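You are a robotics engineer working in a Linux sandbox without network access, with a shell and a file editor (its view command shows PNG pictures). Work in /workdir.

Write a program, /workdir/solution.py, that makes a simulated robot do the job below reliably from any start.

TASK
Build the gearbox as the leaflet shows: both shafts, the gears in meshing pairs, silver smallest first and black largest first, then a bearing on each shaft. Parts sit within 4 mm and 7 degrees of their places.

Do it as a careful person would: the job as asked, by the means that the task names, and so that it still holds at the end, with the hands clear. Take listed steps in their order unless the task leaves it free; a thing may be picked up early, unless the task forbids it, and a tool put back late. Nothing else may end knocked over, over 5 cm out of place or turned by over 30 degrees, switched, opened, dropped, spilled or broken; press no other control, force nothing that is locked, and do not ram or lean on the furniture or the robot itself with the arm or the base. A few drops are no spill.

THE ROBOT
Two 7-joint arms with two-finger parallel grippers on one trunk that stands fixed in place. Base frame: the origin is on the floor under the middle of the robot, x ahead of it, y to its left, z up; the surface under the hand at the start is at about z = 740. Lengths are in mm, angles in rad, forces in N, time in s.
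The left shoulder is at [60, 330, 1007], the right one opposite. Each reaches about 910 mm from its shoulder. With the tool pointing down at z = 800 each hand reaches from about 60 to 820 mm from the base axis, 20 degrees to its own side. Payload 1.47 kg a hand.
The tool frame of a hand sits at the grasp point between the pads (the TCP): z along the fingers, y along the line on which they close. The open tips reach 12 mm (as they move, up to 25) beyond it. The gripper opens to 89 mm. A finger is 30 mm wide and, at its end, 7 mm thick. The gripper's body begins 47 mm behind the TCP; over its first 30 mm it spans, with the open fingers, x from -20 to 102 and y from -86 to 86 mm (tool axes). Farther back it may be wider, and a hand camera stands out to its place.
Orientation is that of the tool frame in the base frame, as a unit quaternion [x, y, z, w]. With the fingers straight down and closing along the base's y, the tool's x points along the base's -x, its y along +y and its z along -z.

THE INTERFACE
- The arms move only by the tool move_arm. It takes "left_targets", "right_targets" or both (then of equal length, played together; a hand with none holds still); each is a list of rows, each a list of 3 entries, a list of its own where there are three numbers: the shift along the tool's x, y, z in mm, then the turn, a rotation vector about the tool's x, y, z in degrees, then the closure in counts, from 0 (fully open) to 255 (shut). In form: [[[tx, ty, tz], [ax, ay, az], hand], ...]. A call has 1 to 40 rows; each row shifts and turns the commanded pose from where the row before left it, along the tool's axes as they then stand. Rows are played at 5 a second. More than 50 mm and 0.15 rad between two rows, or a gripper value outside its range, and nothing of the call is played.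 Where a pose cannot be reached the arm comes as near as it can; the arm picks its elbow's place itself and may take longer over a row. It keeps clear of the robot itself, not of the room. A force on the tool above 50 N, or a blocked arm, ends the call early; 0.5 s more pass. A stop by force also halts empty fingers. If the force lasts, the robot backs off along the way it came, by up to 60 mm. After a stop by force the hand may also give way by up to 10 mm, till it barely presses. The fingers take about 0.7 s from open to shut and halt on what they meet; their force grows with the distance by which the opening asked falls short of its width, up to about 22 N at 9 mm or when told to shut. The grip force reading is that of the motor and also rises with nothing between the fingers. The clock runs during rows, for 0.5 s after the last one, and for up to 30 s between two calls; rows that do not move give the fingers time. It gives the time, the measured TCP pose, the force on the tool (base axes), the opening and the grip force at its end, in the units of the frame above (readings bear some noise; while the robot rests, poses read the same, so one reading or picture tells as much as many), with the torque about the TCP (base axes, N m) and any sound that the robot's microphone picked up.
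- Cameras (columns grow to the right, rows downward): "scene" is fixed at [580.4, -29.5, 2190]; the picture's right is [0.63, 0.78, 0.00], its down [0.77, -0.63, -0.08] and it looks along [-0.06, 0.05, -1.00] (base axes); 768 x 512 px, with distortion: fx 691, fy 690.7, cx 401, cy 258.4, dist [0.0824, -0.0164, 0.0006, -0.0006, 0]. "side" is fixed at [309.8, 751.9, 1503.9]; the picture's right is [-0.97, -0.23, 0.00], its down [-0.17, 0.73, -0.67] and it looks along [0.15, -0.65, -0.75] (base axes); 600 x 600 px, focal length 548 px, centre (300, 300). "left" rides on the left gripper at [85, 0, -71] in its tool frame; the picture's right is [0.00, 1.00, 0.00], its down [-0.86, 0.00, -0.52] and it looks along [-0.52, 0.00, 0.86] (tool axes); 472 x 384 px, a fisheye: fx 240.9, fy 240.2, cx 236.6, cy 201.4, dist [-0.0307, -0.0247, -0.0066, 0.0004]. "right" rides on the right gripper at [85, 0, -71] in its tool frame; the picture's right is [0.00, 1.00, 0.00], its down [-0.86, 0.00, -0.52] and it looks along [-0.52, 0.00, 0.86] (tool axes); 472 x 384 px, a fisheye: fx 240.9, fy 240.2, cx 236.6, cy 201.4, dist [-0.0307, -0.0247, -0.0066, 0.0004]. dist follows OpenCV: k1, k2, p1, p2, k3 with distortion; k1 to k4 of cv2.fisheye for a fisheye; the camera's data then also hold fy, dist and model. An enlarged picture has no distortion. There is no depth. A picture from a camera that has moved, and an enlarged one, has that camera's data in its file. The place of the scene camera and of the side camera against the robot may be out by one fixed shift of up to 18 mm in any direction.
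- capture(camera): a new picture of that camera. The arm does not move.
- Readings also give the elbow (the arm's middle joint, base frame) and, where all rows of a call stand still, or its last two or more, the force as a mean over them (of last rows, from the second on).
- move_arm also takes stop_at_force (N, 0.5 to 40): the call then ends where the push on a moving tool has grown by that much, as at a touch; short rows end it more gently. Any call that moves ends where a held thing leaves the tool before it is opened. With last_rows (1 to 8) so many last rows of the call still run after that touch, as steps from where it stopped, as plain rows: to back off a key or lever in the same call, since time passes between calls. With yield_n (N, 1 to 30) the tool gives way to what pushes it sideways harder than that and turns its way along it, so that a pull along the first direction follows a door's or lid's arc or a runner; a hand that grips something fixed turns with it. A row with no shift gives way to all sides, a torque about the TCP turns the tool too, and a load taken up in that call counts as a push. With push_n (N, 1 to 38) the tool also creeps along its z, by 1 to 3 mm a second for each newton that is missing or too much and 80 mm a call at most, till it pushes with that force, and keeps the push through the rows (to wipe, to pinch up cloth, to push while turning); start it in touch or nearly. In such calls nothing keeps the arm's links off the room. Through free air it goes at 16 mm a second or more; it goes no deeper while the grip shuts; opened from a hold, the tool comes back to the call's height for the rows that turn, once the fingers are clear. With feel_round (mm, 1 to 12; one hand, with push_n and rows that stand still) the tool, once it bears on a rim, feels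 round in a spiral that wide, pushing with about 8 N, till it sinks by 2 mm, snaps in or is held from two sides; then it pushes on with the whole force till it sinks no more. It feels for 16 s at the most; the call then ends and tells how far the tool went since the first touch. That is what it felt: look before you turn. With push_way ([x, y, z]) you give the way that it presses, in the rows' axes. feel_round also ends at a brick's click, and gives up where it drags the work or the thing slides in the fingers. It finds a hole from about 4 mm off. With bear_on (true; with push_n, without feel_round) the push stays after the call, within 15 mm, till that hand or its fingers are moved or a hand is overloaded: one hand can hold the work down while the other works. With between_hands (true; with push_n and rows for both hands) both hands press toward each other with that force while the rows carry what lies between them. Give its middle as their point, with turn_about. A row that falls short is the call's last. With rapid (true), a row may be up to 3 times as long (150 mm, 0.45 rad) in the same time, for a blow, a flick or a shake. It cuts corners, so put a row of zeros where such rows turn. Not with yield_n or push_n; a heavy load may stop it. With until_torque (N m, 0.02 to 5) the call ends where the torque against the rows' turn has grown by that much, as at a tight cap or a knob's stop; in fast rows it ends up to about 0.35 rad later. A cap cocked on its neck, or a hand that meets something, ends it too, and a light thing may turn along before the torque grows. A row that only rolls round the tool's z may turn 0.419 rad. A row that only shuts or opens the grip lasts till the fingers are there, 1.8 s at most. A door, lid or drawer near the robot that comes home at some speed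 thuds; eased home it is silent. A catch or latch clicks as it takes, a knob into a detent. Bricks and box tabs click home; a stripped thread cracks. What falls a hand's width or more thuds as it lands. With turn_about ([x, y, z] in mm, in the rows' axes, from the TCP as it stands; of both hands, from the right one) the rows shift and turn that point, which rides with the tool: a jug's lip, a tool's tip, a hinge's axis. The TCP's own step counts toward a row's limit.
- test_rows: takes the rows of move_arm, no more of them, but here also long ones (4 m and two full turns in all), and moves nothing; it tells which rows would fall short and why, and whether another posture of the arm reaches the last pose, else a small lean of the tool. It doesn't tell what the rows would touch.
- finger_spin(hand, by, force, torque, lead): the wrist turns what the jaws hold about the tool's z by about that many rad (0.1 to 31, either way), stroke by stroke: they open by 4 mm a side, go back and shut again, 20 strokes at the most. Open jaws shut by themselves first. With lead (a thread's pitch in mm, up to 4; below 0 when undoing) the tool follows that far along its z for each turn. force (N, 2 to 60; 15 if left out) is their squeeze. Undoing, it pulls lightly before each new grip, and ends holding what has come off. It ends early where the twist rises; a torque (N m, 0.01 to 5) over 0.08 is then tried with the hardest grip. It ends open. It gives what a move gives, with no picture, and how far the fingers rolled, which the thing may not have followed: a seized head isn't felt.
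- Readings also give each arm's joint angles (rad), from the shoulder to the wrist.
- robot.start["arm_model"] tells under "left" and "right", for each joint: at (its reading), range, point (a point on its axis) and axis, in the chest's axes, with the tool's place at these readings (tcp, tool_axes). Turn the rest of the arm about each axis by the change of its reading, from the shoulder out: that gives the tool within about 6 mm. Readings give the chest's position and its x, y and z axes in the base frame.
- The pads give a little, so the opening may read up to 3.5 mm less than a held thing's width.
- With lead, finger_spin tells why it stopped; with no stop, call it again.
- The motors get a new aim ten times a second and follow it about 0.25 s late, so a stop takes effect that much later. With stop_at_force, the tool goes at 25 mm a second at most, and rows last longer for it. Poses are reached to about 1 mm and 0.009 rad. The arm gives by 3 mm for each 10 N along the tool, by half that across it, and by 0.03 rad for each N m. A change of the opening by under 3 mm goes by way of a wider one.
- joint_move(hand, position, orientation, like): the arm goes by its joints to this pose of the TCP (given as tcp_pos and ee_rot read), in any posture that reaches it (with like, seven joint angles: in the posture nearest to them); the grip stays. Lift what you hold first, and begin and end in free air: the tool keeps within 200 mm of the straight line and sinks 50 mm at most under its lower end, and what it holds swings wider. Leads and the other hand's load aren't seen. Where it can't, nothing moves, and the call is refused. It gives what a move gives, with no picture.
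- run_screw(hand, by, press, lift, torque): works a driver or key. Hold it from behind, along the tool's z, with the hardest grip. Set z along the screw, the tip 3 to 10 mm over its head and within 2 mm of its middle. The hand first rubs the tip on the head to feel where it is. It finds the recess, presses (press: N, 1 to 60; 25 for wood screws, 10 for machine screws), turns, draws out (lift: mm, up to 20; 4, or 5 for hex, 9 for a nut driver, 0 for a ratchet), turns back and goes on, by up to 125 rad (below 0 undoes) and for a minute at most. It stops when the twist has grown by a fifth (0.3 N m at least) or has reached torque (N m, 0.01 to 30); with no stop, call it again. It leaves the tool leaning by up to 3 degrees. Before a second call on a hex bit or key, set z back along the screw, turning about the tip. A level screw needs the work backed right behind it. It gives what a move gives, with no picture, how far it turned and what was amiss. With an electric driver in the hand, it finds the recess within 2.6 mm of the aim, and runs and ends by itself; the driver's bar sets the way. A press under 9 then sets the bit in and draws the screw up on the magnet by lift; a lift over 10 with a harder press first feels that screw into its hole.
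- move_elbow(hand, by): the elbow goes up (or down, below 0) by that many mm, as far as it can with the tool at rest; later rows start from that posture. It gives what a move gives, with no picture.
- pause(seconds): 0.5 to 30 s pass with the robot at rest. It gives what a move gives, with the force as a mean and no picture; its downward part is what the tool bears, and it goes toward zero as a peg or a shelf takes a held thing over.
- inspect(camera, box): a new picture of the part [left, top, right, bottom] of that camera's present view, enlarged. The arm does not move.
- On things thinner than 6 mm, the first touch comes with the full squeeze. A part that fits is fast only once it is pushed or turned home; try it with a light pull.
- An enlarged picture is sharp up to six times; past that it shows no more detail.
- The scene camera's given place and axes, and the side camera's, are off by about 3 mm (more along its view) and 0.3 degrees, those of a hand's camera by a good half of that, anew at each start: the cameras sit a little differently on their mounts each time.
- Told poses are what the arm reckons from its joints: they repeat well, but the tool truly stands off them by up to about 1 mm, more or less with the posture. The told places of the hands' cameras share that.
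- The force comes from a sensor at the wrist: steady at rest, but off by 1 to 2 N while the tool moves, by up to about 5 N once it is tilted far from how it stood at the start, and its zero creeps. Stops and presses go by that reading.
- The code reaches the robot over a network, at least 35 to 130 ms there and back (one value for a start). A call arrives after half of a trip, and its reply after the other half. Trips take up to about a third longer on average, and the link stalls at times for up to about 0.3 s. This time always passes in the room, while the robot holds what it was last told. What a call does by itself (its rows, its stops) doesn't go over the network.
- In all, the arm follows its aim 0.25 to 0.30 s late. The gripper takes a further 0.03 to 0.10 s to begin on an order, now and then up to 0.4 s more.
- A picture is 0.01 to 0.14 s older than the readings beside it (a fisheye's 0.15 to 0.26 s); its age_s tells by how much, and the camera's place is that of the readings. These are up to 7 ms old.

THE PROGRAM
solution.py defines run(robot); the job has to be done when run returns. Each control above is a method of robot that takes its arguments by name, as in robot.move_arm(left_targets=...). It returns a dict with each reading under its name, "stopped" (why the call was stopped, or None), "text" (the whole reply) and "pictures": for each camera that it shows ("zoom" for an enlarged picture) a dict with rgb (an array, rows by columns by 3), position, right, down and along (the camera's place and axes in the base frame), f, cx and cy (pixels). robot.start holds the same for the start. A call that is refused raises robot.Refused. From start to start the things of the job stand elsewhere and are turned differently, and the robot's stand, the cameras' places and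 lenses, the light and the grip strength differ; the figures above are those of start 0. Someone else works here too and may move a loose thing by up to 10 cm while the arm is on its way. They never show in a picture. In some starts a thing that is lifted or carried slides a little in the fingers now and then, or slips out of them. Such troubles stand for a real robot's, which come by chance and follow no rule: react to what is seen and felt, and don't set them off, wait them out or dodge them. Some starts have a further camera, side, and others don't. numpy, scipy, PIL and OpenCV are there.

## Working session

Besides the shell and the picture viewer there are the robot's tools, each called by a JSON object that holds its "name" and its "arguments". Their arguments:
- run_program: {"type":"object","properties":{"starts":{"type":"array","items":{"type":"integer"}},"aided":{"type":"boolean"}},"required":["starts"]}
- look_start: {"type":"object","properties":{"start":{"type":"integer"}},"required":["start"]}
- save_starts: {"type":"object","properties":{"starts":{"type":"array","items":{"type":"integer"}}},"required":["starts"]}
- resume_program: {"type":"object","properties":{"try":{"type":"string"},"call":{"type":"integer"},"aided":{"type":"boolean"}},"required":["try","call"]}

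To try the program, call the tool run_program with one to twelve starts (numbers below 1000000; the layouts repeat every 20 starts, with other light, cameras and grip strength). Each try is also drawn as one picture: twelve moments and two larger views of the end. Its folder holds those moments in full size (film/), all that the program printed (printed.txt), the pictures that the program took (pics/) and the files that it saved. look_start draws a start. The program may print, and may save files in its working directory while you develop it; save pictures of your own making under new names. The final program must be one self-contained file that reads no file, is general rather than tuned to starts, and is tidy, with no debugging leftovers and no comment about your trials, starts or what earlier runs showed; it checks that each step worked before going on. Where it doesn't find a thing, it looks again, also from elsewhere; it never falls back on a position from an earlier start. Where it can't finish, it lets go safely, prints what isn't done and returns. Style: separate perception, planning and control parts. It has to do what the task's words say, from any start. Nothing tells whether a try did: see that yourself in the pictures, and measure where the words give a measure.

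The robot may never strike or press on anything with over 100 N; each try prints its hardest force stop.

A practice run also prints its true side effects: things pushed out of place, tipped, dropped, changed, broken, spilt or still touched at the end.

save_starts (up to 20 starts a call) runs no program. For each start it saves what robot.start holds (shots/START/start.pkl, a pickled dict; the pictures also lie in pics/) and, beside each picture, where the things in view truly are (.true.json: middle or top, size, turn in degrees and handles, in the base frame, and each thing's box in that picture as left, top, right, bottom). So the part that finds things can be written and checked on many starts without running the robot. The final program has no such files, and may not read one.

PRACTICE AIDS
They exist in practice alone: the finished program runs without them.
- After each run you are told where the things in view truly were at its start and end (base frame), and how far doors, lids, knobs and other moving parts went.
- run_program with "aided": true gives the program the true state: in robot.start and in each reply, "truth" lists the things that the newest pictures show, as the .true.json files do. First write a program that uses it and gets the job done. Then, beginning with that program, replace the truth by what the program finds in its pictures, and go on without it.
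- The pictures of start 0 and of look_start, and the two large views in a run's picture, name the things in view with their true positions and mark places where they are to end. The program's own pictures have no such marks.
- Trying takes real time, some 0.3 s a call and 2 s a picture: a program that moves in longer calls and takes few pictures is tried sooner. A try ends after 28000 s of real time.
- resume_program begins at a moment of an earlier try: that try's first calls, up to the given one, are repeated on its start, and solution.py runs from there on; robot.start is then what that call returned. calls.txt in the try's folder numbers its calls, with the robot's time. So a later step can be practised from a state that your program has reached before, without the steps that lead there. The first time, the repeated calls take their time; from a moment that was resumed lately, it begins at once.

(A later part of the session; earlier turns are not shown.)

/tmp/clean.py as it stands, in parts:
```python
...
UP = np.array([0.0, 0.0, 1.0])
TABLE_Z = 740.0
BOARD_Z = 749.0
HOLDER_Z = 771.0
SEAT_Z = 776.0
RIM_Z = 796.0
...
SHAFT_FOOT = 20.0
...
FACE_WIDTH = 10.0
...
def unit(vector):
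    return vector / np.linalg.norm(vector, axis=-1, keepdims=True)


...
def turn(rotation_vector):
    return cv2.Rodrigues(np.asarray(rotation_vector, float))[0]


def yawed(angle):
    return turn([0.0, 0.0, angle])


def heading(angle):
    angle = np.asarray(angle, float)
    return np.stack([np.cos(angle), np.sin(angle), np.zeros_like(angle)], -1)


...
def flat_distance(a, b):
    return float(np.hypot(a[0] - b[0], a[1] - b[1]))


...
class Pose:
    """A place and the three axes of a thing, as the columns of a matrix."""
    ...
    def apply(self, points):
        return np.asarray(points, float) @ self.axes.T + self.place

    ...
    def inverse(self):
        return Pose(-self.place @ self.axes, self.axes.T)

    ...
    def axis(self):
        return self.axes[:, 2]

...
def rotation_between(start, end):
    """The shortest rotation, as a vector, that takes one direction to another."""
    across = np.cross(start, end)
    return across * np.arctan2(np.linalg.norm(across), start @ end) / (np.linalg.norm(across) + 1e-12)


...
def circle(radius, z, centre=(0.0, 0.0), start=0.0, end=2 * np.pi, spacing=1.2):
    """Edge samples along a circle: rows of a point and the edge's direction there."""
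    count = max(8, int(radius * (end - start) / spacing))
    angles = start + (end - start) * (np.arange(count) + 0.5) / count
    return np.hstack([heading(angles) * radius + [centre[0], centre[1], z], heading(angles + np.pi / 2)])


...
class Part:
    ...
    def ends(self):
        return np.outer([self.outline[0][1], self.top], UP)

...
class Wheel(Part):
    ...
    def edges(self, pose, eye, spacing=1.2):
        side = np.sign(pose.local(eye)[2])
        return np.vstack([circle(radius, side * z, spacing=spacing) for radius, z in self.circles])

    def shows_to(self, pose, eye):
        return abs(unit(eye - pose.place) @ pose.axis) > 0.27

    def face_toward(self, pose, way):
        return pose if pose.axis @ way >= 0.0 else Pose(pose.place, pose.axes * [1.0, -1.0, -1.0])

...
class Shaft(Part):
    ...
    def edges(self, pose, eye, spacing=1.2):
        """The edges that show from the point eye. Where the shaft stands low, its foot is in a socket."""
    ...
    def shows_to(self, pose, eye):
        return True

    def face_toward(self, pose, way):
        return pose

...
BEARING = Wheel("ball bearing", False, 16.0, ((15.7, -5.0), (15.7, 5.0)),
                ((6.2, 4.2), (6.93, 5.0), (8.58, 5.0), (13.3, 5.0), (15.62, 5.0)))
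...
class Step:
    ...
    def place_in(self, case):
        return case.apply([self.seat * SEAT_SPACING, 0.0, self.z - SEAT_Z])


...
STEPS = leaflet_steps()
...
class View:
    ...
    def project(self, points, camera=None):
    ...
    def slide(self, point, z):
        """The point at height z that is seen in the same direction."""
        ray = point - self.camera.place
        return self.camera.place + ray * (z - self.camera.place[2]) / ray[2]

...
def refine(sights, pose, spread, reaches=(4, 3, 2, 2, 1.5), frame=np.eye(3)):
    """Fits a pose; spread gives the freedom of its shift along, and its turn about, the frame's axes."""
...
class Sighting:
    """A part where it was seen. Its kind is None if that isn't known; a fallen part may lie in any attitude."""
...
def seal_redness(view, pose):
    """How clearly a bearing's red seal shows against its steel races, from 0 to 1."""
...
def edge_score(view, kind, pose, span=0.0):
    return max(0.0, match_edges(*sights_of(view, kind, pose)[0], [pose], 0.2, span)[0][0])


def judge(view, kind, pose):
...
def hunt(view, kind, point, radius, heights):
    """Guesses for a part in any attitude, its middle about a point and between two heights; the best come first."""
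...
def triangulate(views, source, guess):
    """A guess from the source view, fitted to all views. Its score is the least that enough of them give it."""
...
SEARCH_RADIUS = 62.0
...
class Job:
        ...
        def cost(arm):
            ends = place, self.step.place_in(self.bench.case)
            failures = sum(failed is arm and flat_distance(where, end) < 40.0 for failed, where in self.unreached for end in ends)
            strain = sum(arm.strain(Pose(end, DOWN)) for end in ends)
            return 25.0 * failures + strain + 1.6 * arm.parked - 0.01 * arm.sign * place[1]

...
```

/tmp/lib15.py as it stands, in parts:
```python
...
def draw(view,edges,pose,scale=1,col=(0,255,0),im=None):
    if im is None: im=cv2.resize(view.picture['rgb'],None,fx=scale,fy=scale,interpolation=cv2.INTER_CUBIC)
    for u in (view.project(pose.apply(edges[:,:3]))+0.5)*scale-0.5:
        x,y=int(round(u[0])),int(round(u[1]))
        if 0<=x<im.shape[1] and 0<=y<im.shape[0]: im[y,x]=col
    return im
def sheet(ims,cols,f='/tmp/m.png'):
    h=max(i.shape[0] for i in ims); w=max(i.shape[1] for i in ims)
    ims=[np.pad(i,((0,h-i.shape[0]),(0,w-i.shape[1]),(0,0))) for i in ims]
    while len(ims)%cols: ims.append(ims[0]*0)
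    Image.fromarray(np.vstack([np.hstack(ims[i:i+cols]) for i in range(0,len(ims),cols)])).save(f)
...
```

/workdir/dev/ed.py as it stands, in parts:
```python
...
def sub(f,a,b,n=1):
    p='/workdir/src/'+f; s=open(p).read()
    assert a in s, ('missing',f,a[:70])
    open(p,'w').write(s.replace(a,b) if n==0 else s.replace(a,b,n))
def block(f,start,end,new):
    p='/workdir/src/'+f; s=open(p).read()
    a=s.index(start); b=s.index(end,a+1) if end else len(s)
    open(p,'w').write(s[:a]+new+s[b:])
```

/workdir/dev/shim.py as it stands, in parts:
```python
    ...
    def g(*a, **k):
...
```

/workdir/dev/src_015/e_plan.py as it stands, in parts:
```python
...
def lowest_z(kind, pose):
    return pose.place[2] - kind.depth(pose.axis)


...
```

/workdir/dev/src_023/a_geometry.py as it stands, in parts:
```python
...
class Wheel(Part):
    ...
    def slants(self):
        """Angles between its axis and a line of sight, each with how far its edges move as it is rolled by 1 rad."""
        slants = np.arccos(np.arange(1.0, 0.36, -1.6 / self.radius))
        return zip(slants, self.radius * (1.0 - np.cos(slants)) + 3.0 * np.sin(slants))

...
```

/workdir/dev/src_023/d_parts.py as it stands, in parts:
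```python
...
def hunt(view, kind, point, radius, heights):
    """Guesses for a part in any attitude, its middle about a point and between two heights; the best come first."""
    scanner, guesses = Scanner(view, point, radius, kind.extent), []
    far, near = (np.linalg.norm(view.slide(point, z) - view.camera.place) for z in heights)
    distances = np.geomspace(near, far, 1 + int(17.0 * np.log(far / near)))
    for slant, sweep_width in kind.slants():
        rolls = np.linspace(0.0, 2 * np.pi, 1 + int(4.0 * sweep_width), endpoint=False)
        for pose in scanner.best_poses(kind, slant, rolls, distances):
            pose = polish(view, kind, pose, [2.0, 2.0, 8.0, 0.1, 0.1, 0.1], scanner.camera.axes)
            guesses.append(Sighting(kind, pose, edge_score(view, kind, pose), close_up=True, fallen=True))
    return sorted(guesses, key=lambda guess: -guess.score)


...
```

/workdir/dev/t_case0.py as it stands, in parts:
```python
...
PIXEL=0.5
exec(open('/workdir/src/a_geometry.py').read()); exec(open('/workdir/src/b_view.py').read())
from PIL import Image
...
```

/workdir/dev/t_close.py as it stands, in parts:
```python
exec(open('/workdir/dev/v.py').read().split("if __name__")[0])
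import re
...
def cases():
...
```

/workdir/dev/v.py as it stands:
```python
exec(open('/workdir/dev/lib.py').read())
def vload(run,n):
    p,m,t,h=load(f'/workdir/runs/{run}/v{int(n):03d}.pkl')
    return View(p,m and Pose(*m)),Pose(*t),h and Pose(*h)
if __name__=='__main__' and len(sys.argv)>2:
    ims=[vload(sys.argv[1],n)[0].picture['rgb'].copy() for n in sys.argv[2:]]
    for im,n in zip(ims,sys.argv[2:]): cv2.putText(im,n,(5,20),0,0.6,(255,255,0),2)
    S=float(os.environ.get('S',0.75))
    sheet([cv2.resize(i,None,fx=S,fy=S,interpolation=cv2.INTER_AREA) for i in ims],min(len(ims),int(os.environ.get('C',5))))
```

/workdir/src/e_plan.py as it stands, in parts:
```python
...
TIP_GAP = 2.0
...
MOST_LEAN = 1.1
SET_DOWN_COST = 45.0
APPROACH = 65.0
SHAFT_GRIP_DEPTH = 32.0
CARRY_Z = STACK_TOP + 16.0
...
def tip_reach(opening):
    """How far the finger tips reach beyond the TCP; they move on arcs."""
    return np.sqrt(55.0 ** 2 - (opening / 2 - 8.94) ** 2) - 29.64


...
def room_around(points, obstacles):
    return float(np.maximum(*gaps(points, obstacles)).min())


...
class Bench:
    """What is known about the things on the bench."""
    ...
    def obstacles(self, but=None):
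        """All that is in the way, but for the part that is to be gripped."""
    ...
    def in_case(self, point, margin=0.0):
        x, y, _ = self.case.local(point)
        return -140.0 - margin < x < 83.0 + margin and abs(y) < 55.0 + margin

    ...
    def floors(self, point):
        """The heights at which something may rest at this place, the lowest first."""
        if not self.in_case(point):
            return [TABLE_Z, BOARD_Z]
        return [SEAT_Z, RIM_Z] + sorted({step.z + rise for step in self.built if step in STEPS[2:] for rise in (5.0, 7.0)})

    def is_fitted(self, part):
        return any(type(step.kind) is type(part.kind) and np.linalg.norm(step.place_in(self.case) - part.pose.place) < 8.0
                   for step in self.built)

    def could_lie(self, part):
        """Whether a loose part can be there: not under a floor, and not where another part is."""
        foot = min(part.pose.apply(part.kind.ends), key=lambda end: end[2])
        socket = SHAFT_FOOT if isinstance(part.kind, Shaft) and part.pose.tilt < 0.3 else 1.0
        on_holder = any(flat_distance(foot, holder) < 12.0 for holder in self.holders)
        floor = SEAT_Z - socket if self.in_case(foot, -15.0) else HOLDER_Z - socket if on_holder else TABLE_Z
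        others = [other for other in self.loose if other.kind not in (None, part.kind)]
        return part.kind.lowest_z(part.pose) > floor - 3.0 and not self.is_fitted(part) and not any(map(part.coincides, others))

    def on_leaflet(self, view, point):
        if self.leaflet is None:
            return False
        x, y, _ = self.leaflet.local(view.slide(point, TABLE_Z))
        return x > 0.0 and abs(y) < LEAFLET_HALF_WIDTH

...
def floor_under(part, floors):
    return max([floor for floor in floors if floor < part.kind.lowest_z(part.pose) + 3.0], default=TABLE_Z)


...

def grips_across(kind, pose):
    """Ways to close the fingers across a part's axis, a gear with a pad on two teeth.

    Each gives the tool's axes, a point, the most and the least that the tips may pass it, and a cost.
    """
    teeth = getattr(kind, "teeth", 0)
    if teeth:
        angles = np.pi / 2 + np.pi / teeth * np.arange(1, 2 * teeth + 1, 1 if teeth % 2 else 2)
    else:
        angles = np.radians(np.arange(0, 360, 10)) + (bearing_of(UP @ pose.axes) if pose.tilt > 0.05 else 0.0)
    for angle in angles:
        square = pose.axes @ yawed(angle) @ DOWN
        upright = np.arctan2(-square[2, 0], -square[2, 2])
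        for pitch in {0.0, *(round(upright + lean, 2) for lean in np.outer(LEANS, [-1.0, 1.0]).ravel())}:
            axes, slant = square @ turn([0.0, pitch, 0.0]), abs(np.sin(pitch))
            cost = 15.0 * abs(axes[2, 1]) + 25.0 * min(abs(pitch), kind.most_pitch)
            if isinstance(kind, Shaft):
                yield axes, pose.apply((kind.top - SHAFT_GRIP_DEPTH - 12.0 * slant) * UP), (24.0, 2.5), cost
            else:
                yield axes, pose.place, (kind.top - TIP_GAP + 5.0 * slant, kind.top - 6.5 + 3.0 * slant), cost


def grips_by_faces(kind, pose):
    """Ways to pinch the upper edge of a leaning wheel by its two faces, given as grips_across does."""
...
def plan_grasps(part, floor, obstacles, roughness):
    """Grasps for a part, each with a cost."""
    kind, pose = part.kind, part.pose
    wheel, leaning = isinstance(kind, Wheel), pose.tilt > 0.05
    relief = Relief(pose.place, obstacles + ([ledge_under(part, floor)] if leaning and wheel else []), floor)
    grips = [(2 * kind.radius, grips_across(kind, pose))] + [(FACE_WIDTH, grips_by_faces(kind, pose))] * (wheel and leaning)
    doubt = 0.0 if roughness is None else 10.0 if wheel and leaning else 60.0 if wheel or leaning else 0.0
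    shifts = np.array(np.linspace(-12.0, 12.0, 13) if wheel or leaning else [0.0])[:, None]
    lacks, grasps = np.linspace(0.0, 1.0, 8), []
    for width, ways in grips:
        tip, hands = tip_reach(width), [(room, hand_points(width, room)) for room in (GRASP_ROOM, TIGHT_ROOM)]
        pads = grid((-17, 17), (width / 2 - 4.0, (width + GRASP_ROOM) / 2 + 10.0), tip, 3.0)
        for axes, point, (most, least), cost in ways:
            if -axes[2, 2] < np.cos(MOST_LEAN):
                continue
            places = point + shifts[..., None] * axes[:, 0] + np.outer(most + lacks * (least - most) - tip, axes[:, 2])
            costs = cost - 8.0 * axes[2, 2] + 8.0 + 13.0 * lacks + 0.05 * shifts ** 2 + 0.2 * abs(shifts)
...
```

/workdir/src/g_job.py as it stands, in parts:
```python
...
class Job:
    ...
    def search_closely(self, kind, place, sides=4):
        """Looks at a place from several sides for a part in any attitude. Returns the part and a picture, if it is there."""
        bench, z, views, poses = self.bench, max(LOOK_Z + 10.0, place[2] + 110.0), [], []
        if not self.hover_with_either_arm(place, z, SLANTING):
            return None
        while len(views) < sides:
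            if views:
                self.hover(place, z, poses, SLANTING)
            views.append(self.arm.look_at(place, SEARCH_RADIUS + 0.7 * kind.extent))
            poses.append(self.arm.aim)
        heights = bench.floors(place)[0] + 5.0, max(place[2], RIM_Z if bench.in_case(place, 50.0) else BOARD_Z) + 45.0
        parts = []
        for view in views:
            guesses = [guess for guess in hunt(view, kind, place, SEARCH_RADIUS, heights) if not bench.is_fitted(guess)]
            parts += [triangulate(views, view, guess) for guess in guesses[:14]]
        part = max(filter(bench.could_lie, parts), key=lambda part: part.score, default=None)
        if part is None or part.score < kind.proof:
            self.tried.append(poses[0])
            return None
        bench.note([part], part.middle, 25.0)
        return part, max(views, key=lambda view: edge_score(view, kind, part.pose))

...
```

```bash
cd /workdir && cat > /tmp/t10.py <<'E'
import sys; sys.argv=sys.argv[:1]
exec(open('/workdir/dev/v.py').read())
views=[vload('026_start8',n)[0] for n in (105,106,107,108,150,151,152,153,154,155,156,157)]
best=None
for a in range(0,180,10):
    pose=Pose(np.array([449.3,-262.3,791.5]),turn(rotation_between(UP,heading(np.radians(a)))))
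    vs=[v for v in views if BEARING.shows_to(pose,v.camera.place)]
    for r in ((5,4,3),(3,2,1.5,1.5)):
        pose=refine([(v,BEARING.edges(pose,v.camera.place)) for v in vs],pose,[1,1,1,.08,.08,.08],r)[0]
    sc=sorted(edge_score(v,BEARING,pose,0.4) for v in vs)[-3:]
    if best is None or sum(sc)>best[0]: best=sum(sc),pose
pose=best[1]; print(pose.place,pose.axis)
ims=[]
for v in views:
    eye=v.camera.place; p=BEARING.face_toward(pose,eye-pose.place)
    print('%.2f edge %.2f red %.2f'%(unit(eye-pose.place)@pose.axis,edge_score(v,BEARING,pose,0.4),seal_redness(v,p)))
    im=draw(v,BEARING.edges(pose,eye,2.5),pose); c=np.clip(v.project(pose.place).astype(int),70,v.size-70)
    ims.append(cv2.resize(im[c[1]-70:c[1]+70,c[0]-70:c[0]+70],None,fx=1.5,fy=1.5))
sheet(ims,6)
E
python3 /tmp/t10.py
```

```text
[ 448.74 -262.73  791.94] [-0.37  0.93 -0.01]
0.64 edge 0.28 red 0.00
-0.01 edge 0.73 red 0.00
-0.33 edge 0.69 red 0.56
0.27 edge 0.30 red 0.00
0.58 edge 0.09 red 0.00
0.50 edge 0.52 red 0.00
-0.34 edge 0.57 red 1.00
-0.13 edge 0.53 red 0.02
-0.01 edge 0.72 red 0.00
0.67 edge 0.05 red 0.00
-0.33 edge 0.68 red 0.85
0.07 edge 0.55 red 0.00
```

View /tmp/m.png

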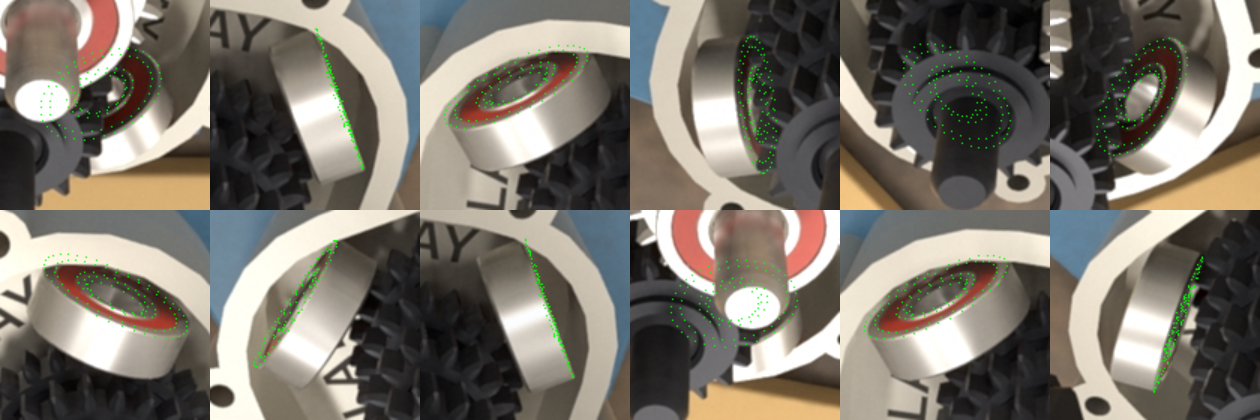

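```bash
cd /workdir && ls dev; cat dev/t_close*.py | head -120; nproc
```

```text
base.py
build.sh
cal.pkl
close0.pkl
close1.pkl
collect.py
cover.py
cover2.py
ctx.sh
e1.py
e2.py
e3.py
e4.py
e5.py
e6.py
e7.py
ed.py
fallen.pkl
fallen.py
fallen_truth.py
hint.py
hook.py
hunt.py
hunt2.py
lib.py
mont.py
plot_bad.py
rec.sh
rests.py
rests2.pkl
rests3.pkl
scan.py
shim.py
slides.py
src_011
src_012
src_015
src_016
src_017
src_020
src_023
sum.py
t_cand.py
t_case0.py
t_case1.py
t_case2.py
t_close.py
t_close2.py
t_close3.py
t_held.py
t_id.py
t_leaf.py
t_prof.py
t_show.py
t_zoom.py
tools.py
truth.json
v.py
exec(open('/workdir/dev/v.py').read().split("if __name__")[0])
import re
cv2.setNumThreads(1)
KINDS={k.name:k for k in SILVER_GEARS+BLACK_GEARS+[BEARING]+SHAFTS}
def cases():
    seen=set()
    for f in sorted(glob.glob('/workdir/runs/0[12]*/log.txt')):
        run=f.split('/')[-2]
        if run<'016': continue
        vs=[]
        for l in open(f,errors='replace'):
            m=re.match(r'\s*look_at v(\d+)',l)
            if m: vs.append(int(m[1]))
            m=re.match(r'\s*search_closely (.*?) at \[(.*?)\] -> (None|<.*?\[(.*?)\])',l)
            if m:
                place=np.array(m[2].split(),float); key=(run,m[1],tuple(np.rint(place/10)))
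                if key in seen: continue
                seen.add(key)
                yield run,KINDS[m[1]],place,vs[-4:],None if m[3]=='None' else np.array(m[4].split(),float)
if __name__=='__main__':
    half=int(sys.argv[1]); out=[]
    todo=[c for c in cases() if isinstance(c[1],Wheel)]
    todo+=[(r,k,p,v,None) for r,kk,p,v,t in todo if t is None and p[2]==791 for k in (SILVER_GEARS[0],SILVER_GEARS[2],BLACK_GEARS[1],BEARING)]
    for run,kind,place,ns,found in todo[half::2]:
        views=[vload(run,n)[0] for n in ns]
        heights=(781.0 if place[2]>780 else 745.0),max(place[2],RIM_Z if place[2]>775 else BOARD_Z)+45.0
        parts=[]
        for view in views:
            parts+=[triangulate(views,view,g) for g in hunt(view,kind,place,SEARCH_RADIUS,heights)[:14]]
        parts=sorted(parts,key=lambda p:-p.score)[:25]
        out.append((run,kind.name,place,ns,found,[(p.pose.place,p.pose.axes,p.score) for p in parts]))
        pickle.dump(out,open(f'/workdir/dev/close{half}.pkl','wb'))
        print(run,kind.name,place,found,parts[0].pose.place,round(parts[0].score,2),flush=True)
exec(open('/workdir/dev/t_close.py').read().split("if __name__=='__main__':")[0])
def toward(view,pose):
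    return pose if pose.local(view.camera.place)[2]>0 else Pose(pose.place,pose.axes*[1.,-1.,-1.])
for run,name,place,ns,found,parts in load('/workdir/dev/close0.pkl')+load('/workdir/dev/close1.pkl'):
    kind=KINDS[name]; views=[vload(run,n)[0] for n in ns]
    print(run,name,place,'FOUND' if found is not None else '')
    shown=[]
    for p,a,s in parts:
        pose=Pose(p,a)
        if s<0.36 or any(np.linalg.norm(p-q)<5 for q in shown): continue
        shown.append(p); out=[]
        for v in views:
            if not kind.shows_to(pose,v.camera.place): continue
            q=toward(v,pose)
            g=sample(v.rgb,v.project(q.apply(circle(kind.outline[0][0]-1.5,kind.top)[:,:3]))).mean(-1)
            out.append('e%.2f j%.2f g%d/%d/%d'%(edge_score(v,kind,pose,0.4),judge(v,kind,q).score,*np.percentile(g,[20,50,80])))
        print('    %s t%.0f %.2f'%(p,np.degrees(pose.tilt),s),' | '.join(out))
exec(open('/workdir/dev/t_close.py').read().split("if __name__=='__main__':")[0])
for run,name,place,ns,found,parts in load('/workdir/dev/close0.pkl')+load('/workdir/dev/close1.pkl'):
    kind=KINDS[name]; views=[vload(run,n)[0] for n in ns]
    R=sorted(((sorted(testimony(v,kind,Pose(p,a)) for v in views)[-2],p,Pose(p,a).tilt) for p,a,s in parts),key=lambda r:-r[0])
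    print(run,name,found,'->',R[0][1],'%.0f %.2f'%(np.degrees(R[0][2]),R[0][0]))
FALLEN=load('/workdir/dev/fallen.pkl') if False else None
2
```

```bash
cd /workdir && cat > /tmp/t11.py <<'E'
import sys; sys.argv=sys.argv[:1]
exec(open('/workdir/dev/v.py').read())
T=np.array([448.74,-262.73,791.94]); A=np.array([-0.37,0.93,-0.01])
place=np.array([428.32,-215.93,791.])
for ns in ((105,106,107,108),range(150,158)):
  views=[vload('026_start8',n)[0] for n in ns]
  for v,n in zip(views,ns):
    t=time.time(); gs=hunt(v,BEARING,place,SEARCH_RADIUS,(781,841))
    near=[(i,g) for i,g in enumerate(gs) if np.linalg.norm(v.project(g.middle)-v.project(T))<12]
    print(n,len(gs),'%.1fs'%(time.time()-t),'14th %.2f'%gs[13].score,[(i,round(g.score,2),round(abs(g.pose.axis@A),2),round(np.linalg.norm(g.middle-T),1),round(triangulate(views,v,g).score,2)) for i,g in near[:4]])
print(np.linalg.norm((T-place)[:2]))
E
python3 /tmp/t11.py
```

```text
105 21 1.2s 14th 0.37 [(9, 0.42, np.float64(0.97), np.float64(17.8), 0.0)]
106 21 1.1s 14th 0.32 [(19, 0.25, np.float64(0.45), np.float64(19.9), 0.0)]
107 21 1.1s 14th 0.35 [(6, 0.55, np.float64(0.99), np.float64(31.6), 0.0), (7, 0.54, np.float64(0.99), np.float64(33.8), 0.0)]
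108 21 1.1s 14th 0.34 [(12, 0.34, np.float64(0.59), np.float64(2.9), 0.0), (16, 0.29, np.float64(0.51), np.float64(5.5), 0.0), (18, 0.28, np.float64(0.6), np.float64(2.9), 0.0)]
150 21 1.1s 14th 0.33 []
151 21 1.0s 14th 0.33 [(6, 0.5, np.float64(1.0), np.float64(7.0), 0.6), (8, 0.43, np.float64(1.0), np.float64(6.9), 0.0), (11, 0.4, np.float64(0.98), np.float64(24.8), 0.0)]
152 21 1.0s 14th 0.32 [(7, 0.51, np.float64(0.99), np.float64(34.8), 0.0), (9, 0.45, np.float64(0.99), np.float64(34.7), 0.0), (15, 0.27, np.float64(0.56), np.float64(35.2), 0.0), (17, 0.27, np.float64(0.43), np.float64(34.9), 0.0)]
153 21 1.0s 14th 0.35 []
154 21 1.1s 14th 0.29 [(17, 0.25, np.float64(0.59), np.float64(3.8), 0.0), (19, 0.24, np.float64(0.41), np.float64(18.0), 0.0), (20, 0.21, np.float64(0.01), np.float64(23.1), 0.0)]
155 21 1.1s 14th 0.35 []
156 21 1.2s 14th 0.33 [(6, 0.58, np.float64(1.0), np.float64(35.5), 0.0), (7, 0.54, np.float64(0.99), np.float64(33.6), 0.0), (18, 0.25, np.float64(0.1), np.float64(33.9), 0.0)]
157 21 1.1s 14th 0.29 [(14, 0.28, np.float64(0.55), np.float64(14.1), 0.0)]
51.060908726735384
```

```bash
cd /workdir && cat > /tmp/e2.py <<'E'
exec(open('/workdir/dev/ed.py').read())
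sub('d_parts.py','''    far, near = (np.linalg.norm(view.slide(point, z) - view.camera.place) for z in heights)
''','''    far, near = (np.linalg.norm(view.slide(point, z) - view.camera.place) for z in heights) + radius * np.array([0.5, -0.2])
''') if False else None
sub('d_parts.py','''    far, near = (np.linalg.norm(view.slide(point, z) - view.camera.place) for z in heights)
    distances = np.geomspace(near, far, 1 + int(17.0 * np.log(far / near)))
''','''    far, near = (np.linalg.norm(view.slide(point, z) - view.camera.place) + share * radius for z, share in zip(heights, (0.6, -0.1)))
    distances = np.geomspace(near, far, 1 + int(17.0 * np.log(far / near)))
''')
sub('a_geometry.py','np.arange(1.0, 0.36, -1.6 / self.radius)','np.arange(1.0, 0.29, -1.6 / self.radius)')
E
python3 /tmp/e2.py; python3 /tmp/t11.py; sed -i 's/in sorted(glob.glob(.\/workdir\/runs\/0\[12\]\*\/log.txt.))/in sorted(glob.glob("\/workdir\/runs\/0[12]*\/log.txt"))/' dev/t_close.py; python3 - <<'E'
exec(open('/workdir/dev/t_close.py').read().split("if __name__=='__main__':")[0])
c=list(cases()); print(len(c), sum(x[4] is not None for x in c), sum(x[2][2]>775 for x in c))
E
```

```text
105 24 2.1s 14th 0.42 [(10, 0.44, np.float64(0.92), np.float64(21.7), 0.0), (19, 0.35, np.float64(0.34), np.float64(21.9), 0.0)]
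106 24 2.0s 14th 0.33 [(21, 0.29, np.float64(0.0), np.float64(55.7), 0.0)]
107 24 1.9s 14th 0.35 [(0, 0.77, np.float64(1.0), np.float64(2.0), 0.0), (7, 0.61, np.float64(1.0), np.float64(71.2), 0.0), (11, 0.5, np.float64(0.98), np.float64(71.4), 0.0)]
108 24 2.0s 14th 0.34 [(19, 0.31, np.float64(0.18), np.float64(42.0), 0.0), (21, 0.3, np.float64(0.51), np.float64(40.4), 0.0)]
150 24 1.9s 14th 0.37 []
151 24 1.9s 14th 0.40 [(8, 0.52, np.float64(0.99), np.float64(26.0), 0.0), (10, 0.46, np.float64(0.99), np.float64(29.2), 0.0), (12, 0.41, np.float64(0.99), np.float64(26.9), 0.0)]
152 24 1.9s 14th 0.42 [(5, 0.58, np.float64(1.0), np.float64(6.9), 0.59), (6, 0.57, np.float64(1.0), np.float64(53.1), 0.0), (11, 0.51, np.float64(0.98), np.float64(72.7), 0.0), (22, 0.28, np.float64(0.0), np.float64(8.2), 0.0)]
153 24 2.0s 14th 0.37 []
154 24 2.0s 14th 0.33 [(19, 0.3, np.float64(0.0), np.float64(54.5), 0.0)]
155 24 2.0s 14th 0.37 []
156 24 2.0s 14th 0.35 [(0, 0.75, np.float64(1.0), np.float64(1.8), 0.68), (2, 0.64, np.float64(1.0), np.float64(19.3), 0.6), (11, 0.52, np.float64(0.98), np.float64(71.1), 0.0)]
157 24 2.2s 14th 0.32 [(18, 0.28, np.float64(0.55), np.float64(14.5), 0.0)]
51.060908726735384
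132 54 64
```

```bash
cd /workdir && cat > dev/t_close4.py <<'E'
exec(open('/workdir/dev/t_close.py').read().split("if __name__=='__main__':")[0])
half=int(sys.argv[1])
for run,kind,place,ns,found in list(cases())[half::2]:
    views=[vload(run,n)[0] for n in ns]
    heights=(781.0 if place[2]>780 else 745.0),max(place[2],RIM_Z if place[2]>775 else BOARD_Z)+45.0
    parts=[]
    for view in views:
        parts+=[triangulate(views,view,g) for g in hunt(view,kind,place,SEARCH_RADIUS,heights)[:14]]
    p=max(parts,key=lambda p:p.score)
    ok=(found is None and p.score<kind.proof) or (found is not None and p.score>=kind.proof and np.linalg.norm(p.pose.place-found)<3)
    print('ok ' if ok else 'DIFF',run,kind.name,place,ns[0],found,p.pose.place,'tilt %.0f'%np.degrees(p.pose.tilt),round(p.score,2),flush=True)
E
(OMP_NUM_THREADS=1 python3 dev/t_close4.py 0 > /tmp/c0.txt 2>&1 &) ; (OMP_NUM_THREADS=1 python3 dev/t_close4.py 1 > /tmp/c1.txt 2>&1 &) ; sleep 20; cat dev/cover.py | head -60
```

```text
exec(open('/workdir/dev/lib.py').read())
RESTS=[r for f in (2,3) for r in load(f'/workdir/dev/rests{f}.pkl') if np.isfinite(r[1]).all()]
CASE=Pose(np.array([0,0,SEAT_Z]))
def bench_for(n):
    b=Bench(case=CASE); b.built={s:Pose(s.place_in(CASE)) for s in STEPS[:n]}; return b
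def inside(x): return x[2]>778 and min(np.hypot(x[0],x[1]),np.hypot(x[0]-40,x[1]))>5
if __name__=='__main__':
  tot={}; bad=[]; kinds=[]
  for n,x,ax in RESTS[int(sys.argv[2])::int(sys.argv[1])]:
    x=x+[0,0,0.4]
    if not inside(x): continue
    b=bench_for(n); part=Sighting(STEPS[n].kind,Pose(x,ax),1)
    g=plan_grasps(part,floor_under(part,b.floors(x)),b.obstacles(),lambda p:0.0)
    tot.setdefault(n,[]).append(bool(g)); kinds.append(min(g,key=lambda x:x[0]) if g else None)
    if not g: bad.append((n,x,ax))
  for n in sorted(tot): print(STEPS[n],'%d of %d'%(sum(tot[n]),len(tot[n])),' failing tilts',sorted(int(np.degrees(Pose(x,ax).tilt)) for m,x,ax in bad if m==n))
  print('all',np.mean(sum(tot.values(),[])))
  pickle.dump(bad,open('/tmp/bad.pkl','wb'))
  ks=[k for k in kinds if k]; print('pinch',sum(k[1].width==10 for k in ks),'tight',sum(k[1].room<10 for k in ks),'direct',sum(k[0]<45 for k in ks),'of',len(ks))
```

```bash
cd /workdir && cp src/e_plan.py /tmp/e_plan_old.py && cat > /tmp/e3.py <<'E'
exec(open('/workdir/dev/ed.py').read())
sub('e_plan.py','''def grips_across(kind, pose):
    """Ways to close the fingers across a part's axis, a gear with a pad on two teeth.

    Each gives the tool's axes, a point, the most and the least that the tips may pass it, and a cost.
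    """''','''def grips_across(kind, pose, makeshift=False):
    """Ways to close the fingers across a part's axis, a gear with a pad on two teeth.

    Each gives the tool's axes, a point, the most and the least that the tips may pass it, and a cost.
    A makeshift grip takes a shaft by its very top, and a wheel by no more than its upper edge.
    """''')
sub('e_plan.py','''            cost = 15.0 * abs(axes[2, 1]) + 25.0 * min(abs(pitch), kind.most_pitch)
            if isinstance(kind, Shaft):
                yield axes, pose.apply((kind.top - SHAFT_GRIP_DEPTH - 12.0 * slant) * UP), (24.0, 2.5), cost
            else:
                yield axes, pose.place, (kind.top - TIP_GAP + 5.0 * slant, kind.top - 6.5 + 3.0 * slant), cost
''','''            cost = 15.0 * abs(axes[2, 1]) + 25.0 * min(abs(pitch), kind.most_pitch) + MAKESHIFT_COST * makeshift
            least = kind.top - 6.5 + 3.0 * slant
            if isinstance(kind, Shaft):
                depth = 14.0 if makeshift else SHAFT_GRIP_DEPTH + 12.0 * slant
                yield axes, pose.apply((kind.top - depth) * UP), (24.0, 2.5), cost
            elif makeshift:
                yield axes, pose.place - 7.0 * np.sin(pitch) * axes[:, 0], (least, -1.5 - 0.45 * kind.radius * slant), cost
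            else:
                yield axes, pose.place, (kind.top - TIP_GAP + 5.0 * slant, least), cost
''')
sub('e_plan.py','''    grips = [(2 * kind.radius, grips_across(kind, pose))] + [(FACE_WIDTH, grips_by_faces(kind, pose))] * (wheel and leaning)
''','''    grips = [(2 * kind.radius, grips_across(kind, pose))]
    grips += [(2 * kind.radius - 3.0 * wheel, grips_across(kind, pose, makeshift=True))] * leaning
    grips += [(FACE_WIDTH, grips_by_faces(kind, pose))] * (wheel and leaning)
''')
sub('e_plan.py','''SET_DOWN_COST = 45.0
''','''SET_DOWN_COST = 45.0
MAKESHIFT_COST = 70.0
''')
E
python3 /tmp/e3.py; cat > /tmp/t12.py <<'E'
exec(open('/workdir/dev/lib.py').read())
def bench_for(case,n):
    b=Bench(case=case); b.built={s:Pose(s.place_in(case)) for s in STEPS[:n]}; return b
def show(b,n,pose):
    part=Sighting(STEPS[n].kind,pose,1); t=time.time()
    g=plan_grasps(part,floor_under(part,b.floors(part.middle)),b.obstacles(),None)
    print(STEPS[n],len(g),'%.1fs'%(time.time()-t))
    for c,p in sorted(g,key=lambda x:x[0])[:4]:
        h=p.inverse()*pose
        print('   %.0f'%c,p.place,'lean %.0f'%np.degrees(p.tilt),p.width,p.room,'held',h.place,h.axis,'tip %.1f'%tip_reach(p.width))
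ax=lambda a:turn(rotation_between(UP,unit(np.array(a,float))))
case=Pose(np.array([464.49,9.87,776.]),yawed(np.radians(-90)))
for yaw in (0,4,8): show(bench_for(case,8),8,Pose(np.array([431,6.3,792.]),ax([np.sin(.555),0.1,np.cos(.555)])@yawed(np.radians(yaw))))
case=Pose(np.array([381.13,-75.22,776.]),yawed(np.radians(32.5)))
show(bench_for(case,1),1,Pose(np.array([396.1,-57.1,785.6]),ax([369-396.1,-65+57.1,793-785.6])))
case=Pose(np.array([431.94,-196.26,776.]),yawed(np.radians(-100.4)))
show(bench_for(case,11),11,Pose(np.array([448.74,-262.73,791.94]),ax([-0.37,0.93,0.01])))
E
python3 /tmp/t12.py
```

```text
largest silver gear on the main seat 0 12.5s
largest silver gear on the main seat 0 9.3s
largest silver gear on the main seat 4 9.4s
   133 [415.41   4.79 822.93] lean 1 45.0 16.0 held [15.72  0.   30.9 ] [ 0.53 -0.   -0.85] tip 23.7
   133 [415.41   4.79 822.93] lean 1 45.0 16.0 held [-15.72   0.    30.9 ] [-0.53 -0.   -0.85] tip 23.7
   136 [415.41   4.79 822.93] lean 1 45.0 8.0 held [15.72  0.   30.9 ] [ 0.53 -0.   -0.85] tip 23.7
   136 [415.41   4.79 822.93] lean 1 45.0 8.0 held [-15.72   0.    30.9 ] [-0.53 -0.   -0.85] tip 23.7
lay shaft on the lay seat 36 10.1s
   121 [328.9  -76.69 826.27] lean 46 12.0 16.0 held [19.24  0.   78.64] [-0.49 -0.   -0.87] tip 25.3
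   122 [328.9  -76.69 826.27] lean 46 12.0 16.0 held [-19.24   0.    78.64] [ 0.49  0.   -0.87] tip 25.3
   127 [328.9  -76.69 826.27] lean 46 12.0 8.0 held [19.24  0.   78.64] [-0.49 -0.   -0.87] tip 25.3
   127 [334.21 -75.14 827.45] lean 33 12.0 16.0 held [-30.68   0.    70.47] [ 0.67  0.   -0.75] tip 25.3
ball bearing on the lay seat 20 9.1s
   120 [ 453.54 -274.78  824.27] lean 0 29.0 16.0 held [13.    0.   32.32] [ 1.   -0.   -0.01] tip 25.1
   120 [ 453.54 -274.78  824.27] lean 0 29.0 16.0 held [-13.     0.    32.32] [-1.    0.   -0.01] tip 25.1
   120 [ 453.04 -273.54  825.57] lean 6 29.0 16.0 held [-14.96   0.    32.29] [-0.99  0.   -0.11] tip 25.1
   120 [ 454.75 -277.83  824.24] lean 6 29.0 16.0 held [12.97  0.   33.75] [ 1.   -0.    0.09] tip 25.1
```

```bash
cd /workdir && cat > /tmp/e4.py <<'E'
exec(open('/workdir/dev/ed.py').read())
sub('e_plan.py','''    if teeth:
        angles''','''    if teeth and not makeshift:
        angles''')
sub('e_plan.py','pose.place - 7.0 * np.sin(pitch) * axes[:, 0]','pose.place - 7.0 * np.sin(2 * pitch) * axes[:, 0]')
sub('e_plan.py','depth = 14.0 if makeshift','depth = 16.0 if makeshift')
sub('e_plan.py','''    shifts = np.array(np.linspace(-12.0, 12.0, 13) if wheel or leaning else [0.0])[:, None]
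''','''    most_shift = 12 if wheel else 8 if leaning else 0
    shifts = np.arange(-most_shift, most_shift + 1, 2.0)[:, None]
''')
E
python3 /tmp/e4.py; sleep 540; cat /tmp/c0.txt /tmp/c1.txt | wc -l; grep -h DIFF /tmp/c?.txt
```

```text
20
```

```bash
sleep 570; cat /tmp/c0.txt /tmp/c1.txt | wc -l; grep -h DIFF /tmp/c?.txt; uptime
```

```text
53
DIFF 021_start73 smallest black gear [561.74 -84.39 791.  ] 101 [ 560.96 -100.52  806.7 ] [ 560.64 -115.21  820.55] tilt 6 0.0
DIFF 022_start17 smallest silver gear [464.24  97.44 791.  ] 44 None [466.48 131.78 838.83] tilt 78 0.45
DIFF 022_start18 main shaft [ 407. -108.  759.] 31 [ 397.97 -113.09  804.83] [ 395.88 -113.17  802.62] tilt 44 0.28
DIFF 022_start17 smallest silver gear [ 526. -257.  759.] 61 [ 529.77 -258.52  764.34] [ 519.79 -337.85  745.58] tilt 1 0.0
DIFF 022_start18 main shaft [455.69 -29.11 791.  ] 22 None [ 448.3  -115.1   777.95] tilt 9 0.42
DIFF 022_start18 small black gear [ 455. -125.  759.] 132 None [ 418.68 -171.61  798.47] tilt 70 0.43
DIFF 022_start19 smallest silver gear [392.8  34.  747. ] 71 None [389.14 103.24 753.98] tilt 44 0.45
DIFF 022_start19 smallest silver gear [ 528. -350.  759.] 92 [ 528.56 -358.52  764.23] [ 564.54 -366.7   696.6 ] tilt 14 0.0
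 07:22:00 up 13:23,  0 users,  load average: 2.00, 2.00, 1.70
```

```bash
sleep 570; cat /tmp/c0.txt /tmp/c1.txt | wc -l; grep -h DIFF /tmp/c?.txt
```

```text
70
DIFF 021_start73 smallest black gear [561.74 -84.39 791.  ] 101 [ 560.96 -100.52  806.7 ] [ 560.64 -115.21  820.55] tilt 6 0.0
DIFF 022_start17 smallest silver gear [464.24  97.44 791.  ] 44 None [466.48 131.78 838.83] tilt 78 0.45
DIFF 022_start18 main shaft [ 407. -108.  759.] 31 [ 397.97 -113.09  804.83] [ 395.88 -113.17  802.62] tilt 44 0.28
DIFF 022_start19 smallest silver gear [ 528.56 -358.52  764.23] 101 [ 527.54 -355.81  764.74] [ 488.75 -347.77  691.35] tilt 17 0.0
DIFF 022_start5 lay shaft [410.61 -51.82 791.  ] 24 None [410.8  -31.74 781.08] tilt 15 0.44
DIFF 022_start5 lay shaft [412. -56. 759.] 36 [412.64 -62.65 787.2 ] [409.39 -32.54 780.67] tilt 13 0.47
DIFF 022_start17 smallest silver gear [ 526. -257.  759.] 61 [ 529.77 -258.52  764.34] [ 519.79 -337.85  745.58] tilt 1 0.0
DIFF 022_start18 main shaft [455.69 -29.11 791.  ] 22 None [ 448.3  -115.1   777.95] tilt 9 0.42
DIFF 022_start18 small black gear [ 455. -125.  759.] 132 None [ 418.68 -171.61  798.47] tilt 70 0.43
DIFF 022_start19 smallest silver gear [392.8  34.  747. ] 71 None [389.14 103.24 753.98] tilt 44 0.45
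DIFF 022_start19 smallest silver gear [ 528. -350.  759.] 92 [ 528.56 -358.52  764.23] [ 564.54 -366.7   696.6 ] tilt 14 0.0
```

```bash
sleep 570; cat /tmp/c0.txt /tmp/c1.txt | wc -l; grep -h DIFF /tmp/c?.txt
```

```text
86
DIFF 021_start73 smallest black gear [561.74 -84.39 791.  ] 101 [ 560.96 -100.52  806.7 ] [ 560.64 -115.21  820.55] tilt 6 0.0
DIFF 022_start17 smallest silver gear [464.24  97.44 791.  ] 44 None [466.48 131.78 838.83] tilt 78 0.45
DIFF 022_start18 main shaft [ 407. -108.  759.] 31 [ 397.97 -113.09  804.83] [ 395.88 -113.17  802.62] tilt 44 0.28
DIFF 022_start19 smallest silver gear [ 528.56 -358.52  764.23] 101 [ 527.54 -355.81  764.74] [ 488.75 -347.77  691.35] tilt 17 0.0
DIFF 022_start5 lay shaft [410.61 -51.82 791.  ] 24 None [410.8  -31.74 781.08] tilt 15 0.44
DIFF 022_start5 lay shaft [412. -56. 759.] 36 [412.64 -62.65 787.2 ] [409.39 -32.54 780.67] tilt 13 0.47
DIFF 026_start10 main shaft [397.21 -64.51 791.  ] 15 None [ 297.88 -127.14  768.14] tilt 51 0.43
DIFF 022_start17 smallest silver gear [ 526. -257.  759.] 61 [ 529.77 -258.52  764.34] [ 519.79 -337.85  745.58] tilt 1 0.0
DIFF 022_start18 main shaft [455.69 -29.11 791.  ] 22 None [ 448.3  -115.1   777.95] tilt 9 0.42
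DIFF 022_start18 small black gear [ 455. -125.  759.] 132 None [ 418.68 -171.61  798.47] tilt 70 0.43
DIFF 022_start19 smallest silver gear [392.8  34.  747. ] 71 None [389.14 103.24 753.98] tilt 44 0.45
DIFF 022_start19 smallest silver gear [ 528. -350.  759.] 92 [ 528.56 -358.52  764.23] [ 564.54 -366.7   696.6 ] tilt 14 0.0
DIFF 026_start10 main shaft [ 306.48 -122.36  791.  ] 22 None [377.36 -73.4  776.18] tilt 10 0.44
```

```bash
cd /workdir; cat > /tmp/t13.py <<'E'
import sys; a=sys.argv[1:]; sys.argv=sys.argv[:1]
exec(open('/workdir/dev/t_close.py').read().split("if __name__=='__main__':")[0])
ims=[]
for run,kind,place,ns,found in cases():
  if f'{run}:{ns[0]}' in a:
    views=[vload(run,n)[0] for n in ns]
    heights=(781.0 if place[2]>780 else 745.0),max(place[2],RIM_Z if place[2]>775 else BOARD_Z)+45.0
    print(run,kind.name,found); parts=[]
    for v,n in zip(views,ns):
        gs=hunt(v,kind,place,SEARCH_RADIUS,heights)
        near=[(i,g) for i,g in enumerate(gs) if np.linalg.norm(v.project(g.pose.place)-v.project(found))<14]
        tr=[triangulate(views,v,g) for i,g in near[:4]]; parts+=tr
        print(n,len(gs),'14th %.2f'%gs[13].score,[(i,round(g.score,2),int(np.degrees(g.pose.tilt)),round(float(np.linalg.norm(g.pose.place-found)),1),round(t.score,2)) for (i,g),t in zip(near,tr)])
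    p=min(parts,key=lambda p:np.linalg.norm(p.pose.place-found)); print(p.pose.place,[(round(edge_score(v,kind,p.pose,0.4),2),round(judge(v,kind,kind.face_toward(p.pose,v.camera.place-p.pose.place)).score,2),bool(kind.shows_to(p.pose,v.camera.place))) for v in views])
    ims+=[cv2.resize(draw(v,kind.edges(p.pose,v.camera.place,2.0),p.pose),None,fx=.68,fy=.68,interpolation=cv2.INTER_AREA) for v in views]
sheet(ims,4)
E
python3 /tmp/t13.py 021_start73:101 022_start18:31
```

```text
021_start73 smallest black gear [ 560.96 -100.52  806.7 ]
101 27 14th 0.40 [(2, 0.61, 72, 21.8, 0.0), (3, 0.59, 77, 27.8, 0.0), (4, 0.58, 66, 20.1, 0.0), (7, 0.48, 84, 23.2, 0.0)]
102 27 14th 0.39 []
103 27 14th 0.41 []
104 27 14th 0.40 []
[562.05 -99.15 806.04] [(0.57, 0.06, True), (0.04, 0.02, False), (0.38, 0.11, False), (0.02, 0.01, True)]
022_start18 main shaft [ 397.97 -113.09  804.83]
31 42 14th 0.44 [(15, 0.43, 44, 1.4, 0.42)]
32 42 14th 0.41 [(1, 0.53, 43, 4.9, 0.28), (25, 0.32, 75, 84.9, 0.05)]
33 42 14th 0.44 [(1, 0.59, 34, 67.1, 0.09), (4, 0.55, 50, 9.0, 0.2), (8, 0.48, 43, 3.1, 0.28), (17, 0.42, 57, 13.0, 0.09)]
34 42 14th 0.43 []
[ 397.97 -113.09  804.83] [(0.42, 0.17, True), (0.68, 0.46, True), (0.57, 0.18, True), (0.38, 0.11, True)]
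```

View /tmp/m.png

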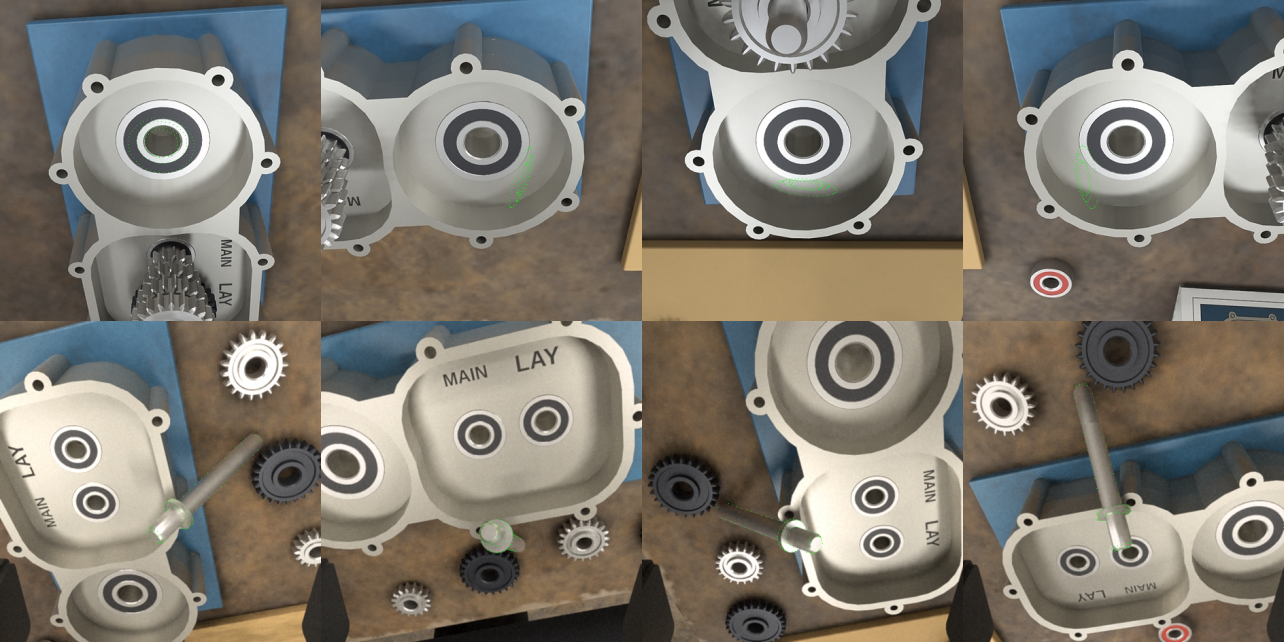

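```bash
cd /workdir && cat > /tmp/e5.py <<'E'
exec(open('/workdir/dev/ed.py').read())
sub('g_job.py','guesses[:14]','guesses[:20]')
block('e_plan.py','    def could_lie(self, part):','    def on_leaflet','''    def could_lie(self, part):
        """Whether a loose part can be there: not under a floor, not in the air, and not where another part is."""
        kind, pose = part.kind, part.pose
        foot, lowest = min(pose.apply(kind.ends), key=lambda end: end[2]), kind.lowest_z(pose)
        socket = min(SHAFT_FOOT, 1.2 / (pose.tilt + 0.01)) if isinstance(kind, Shaft) else 1.0
        on_holder = any(flat_distance(foot, holder) < 12.0 for holder in self.holders)
        floor = SEAT_Z - socket if self.in_case(foot, -15.0) else HOLDER_Z - socket if on_holder else TABLE_Z
        skin = np.vstack([circle(kind.radius, z, spacing=6.0)[:, :3] for z in np.linspace(*kind.ends[:, 2], 12)])
        borne = lowest < HOLDER_Z + 3.0 or room_around(pose.apply(skin), self.obstacles(but=part)) < 6.0
        others = [other for other in self.loose if other.kind not in (None, kind)]
        return lowest > floor - 3.0 and borne and not self.is_fitted(part) and not any(map(part.coincides, others))

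''')
E
python3 /tmp/e5.py; sleep 560; cat /tmp/c0.txt /tmp/c1.txt | wc -l; grep -h DIFF /tmp/c?.txt | grep -v "021_\|022_"
```

```text
132
DIFF 026_start10 main shaft [397.21 -64.51 791.  ] 15 None [ 297.88 -127.14  768.14] tilt 51 0.43
DIFF 026_start10 lay shaft [479. 187. 759.] 123 None [445.83 246.17 756.1 ] tilt 15 0.41
DIFF 026_start8 ball bearing [ 428.32 -215.93  791.  ] 105 None [ 431.57 -195.78  839.98] tilt 1 0.69
DIFF 026_start8 ball bearing [ 413. -242.  759.] 118 None [ 448.48 -263.09  792.45] tilt 88 0.53
DIFF 026_start10 main shaft [ 306.48 -122.36  791.  ] 22 None [377.36 -73.4  776.18] tilt 10 0.44
```

```bash
sleep 575; cat /tmp/c0.txt /tmp/c1.txt | wc -l; grep -h DIFF /tmp/c?.txt | grep -v "021_\|022_"; pgrep -f t_close4
```

```text
132
DIFF 026_start10 main shaft [397.21 -64.51 791.  ] 15 None [ 297.88 -127.14  768.14] tilt 51 0.43
DIFF 026_start10 lay shaft [479. 187. 759.] 123 None [445.83 246.17 756.1 ] tilt 15 0.41
DIFF 026_start8 ball bearing [ 428.32 -215.93  791.  ] 105 None [ 431.57 -195.78  839.98] tilt 1 0.69
DIFF 026_start8 ball bearing [ 413. -242.  759.] 118 None [ 448.48 -263.09  792.45] tilt 88 0.53
DIFF 026_start10 main shaft [ 306.48 -122.36  791.  ] 22 None [377.36 -73.4  776.18] tilt 10 0.44
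```

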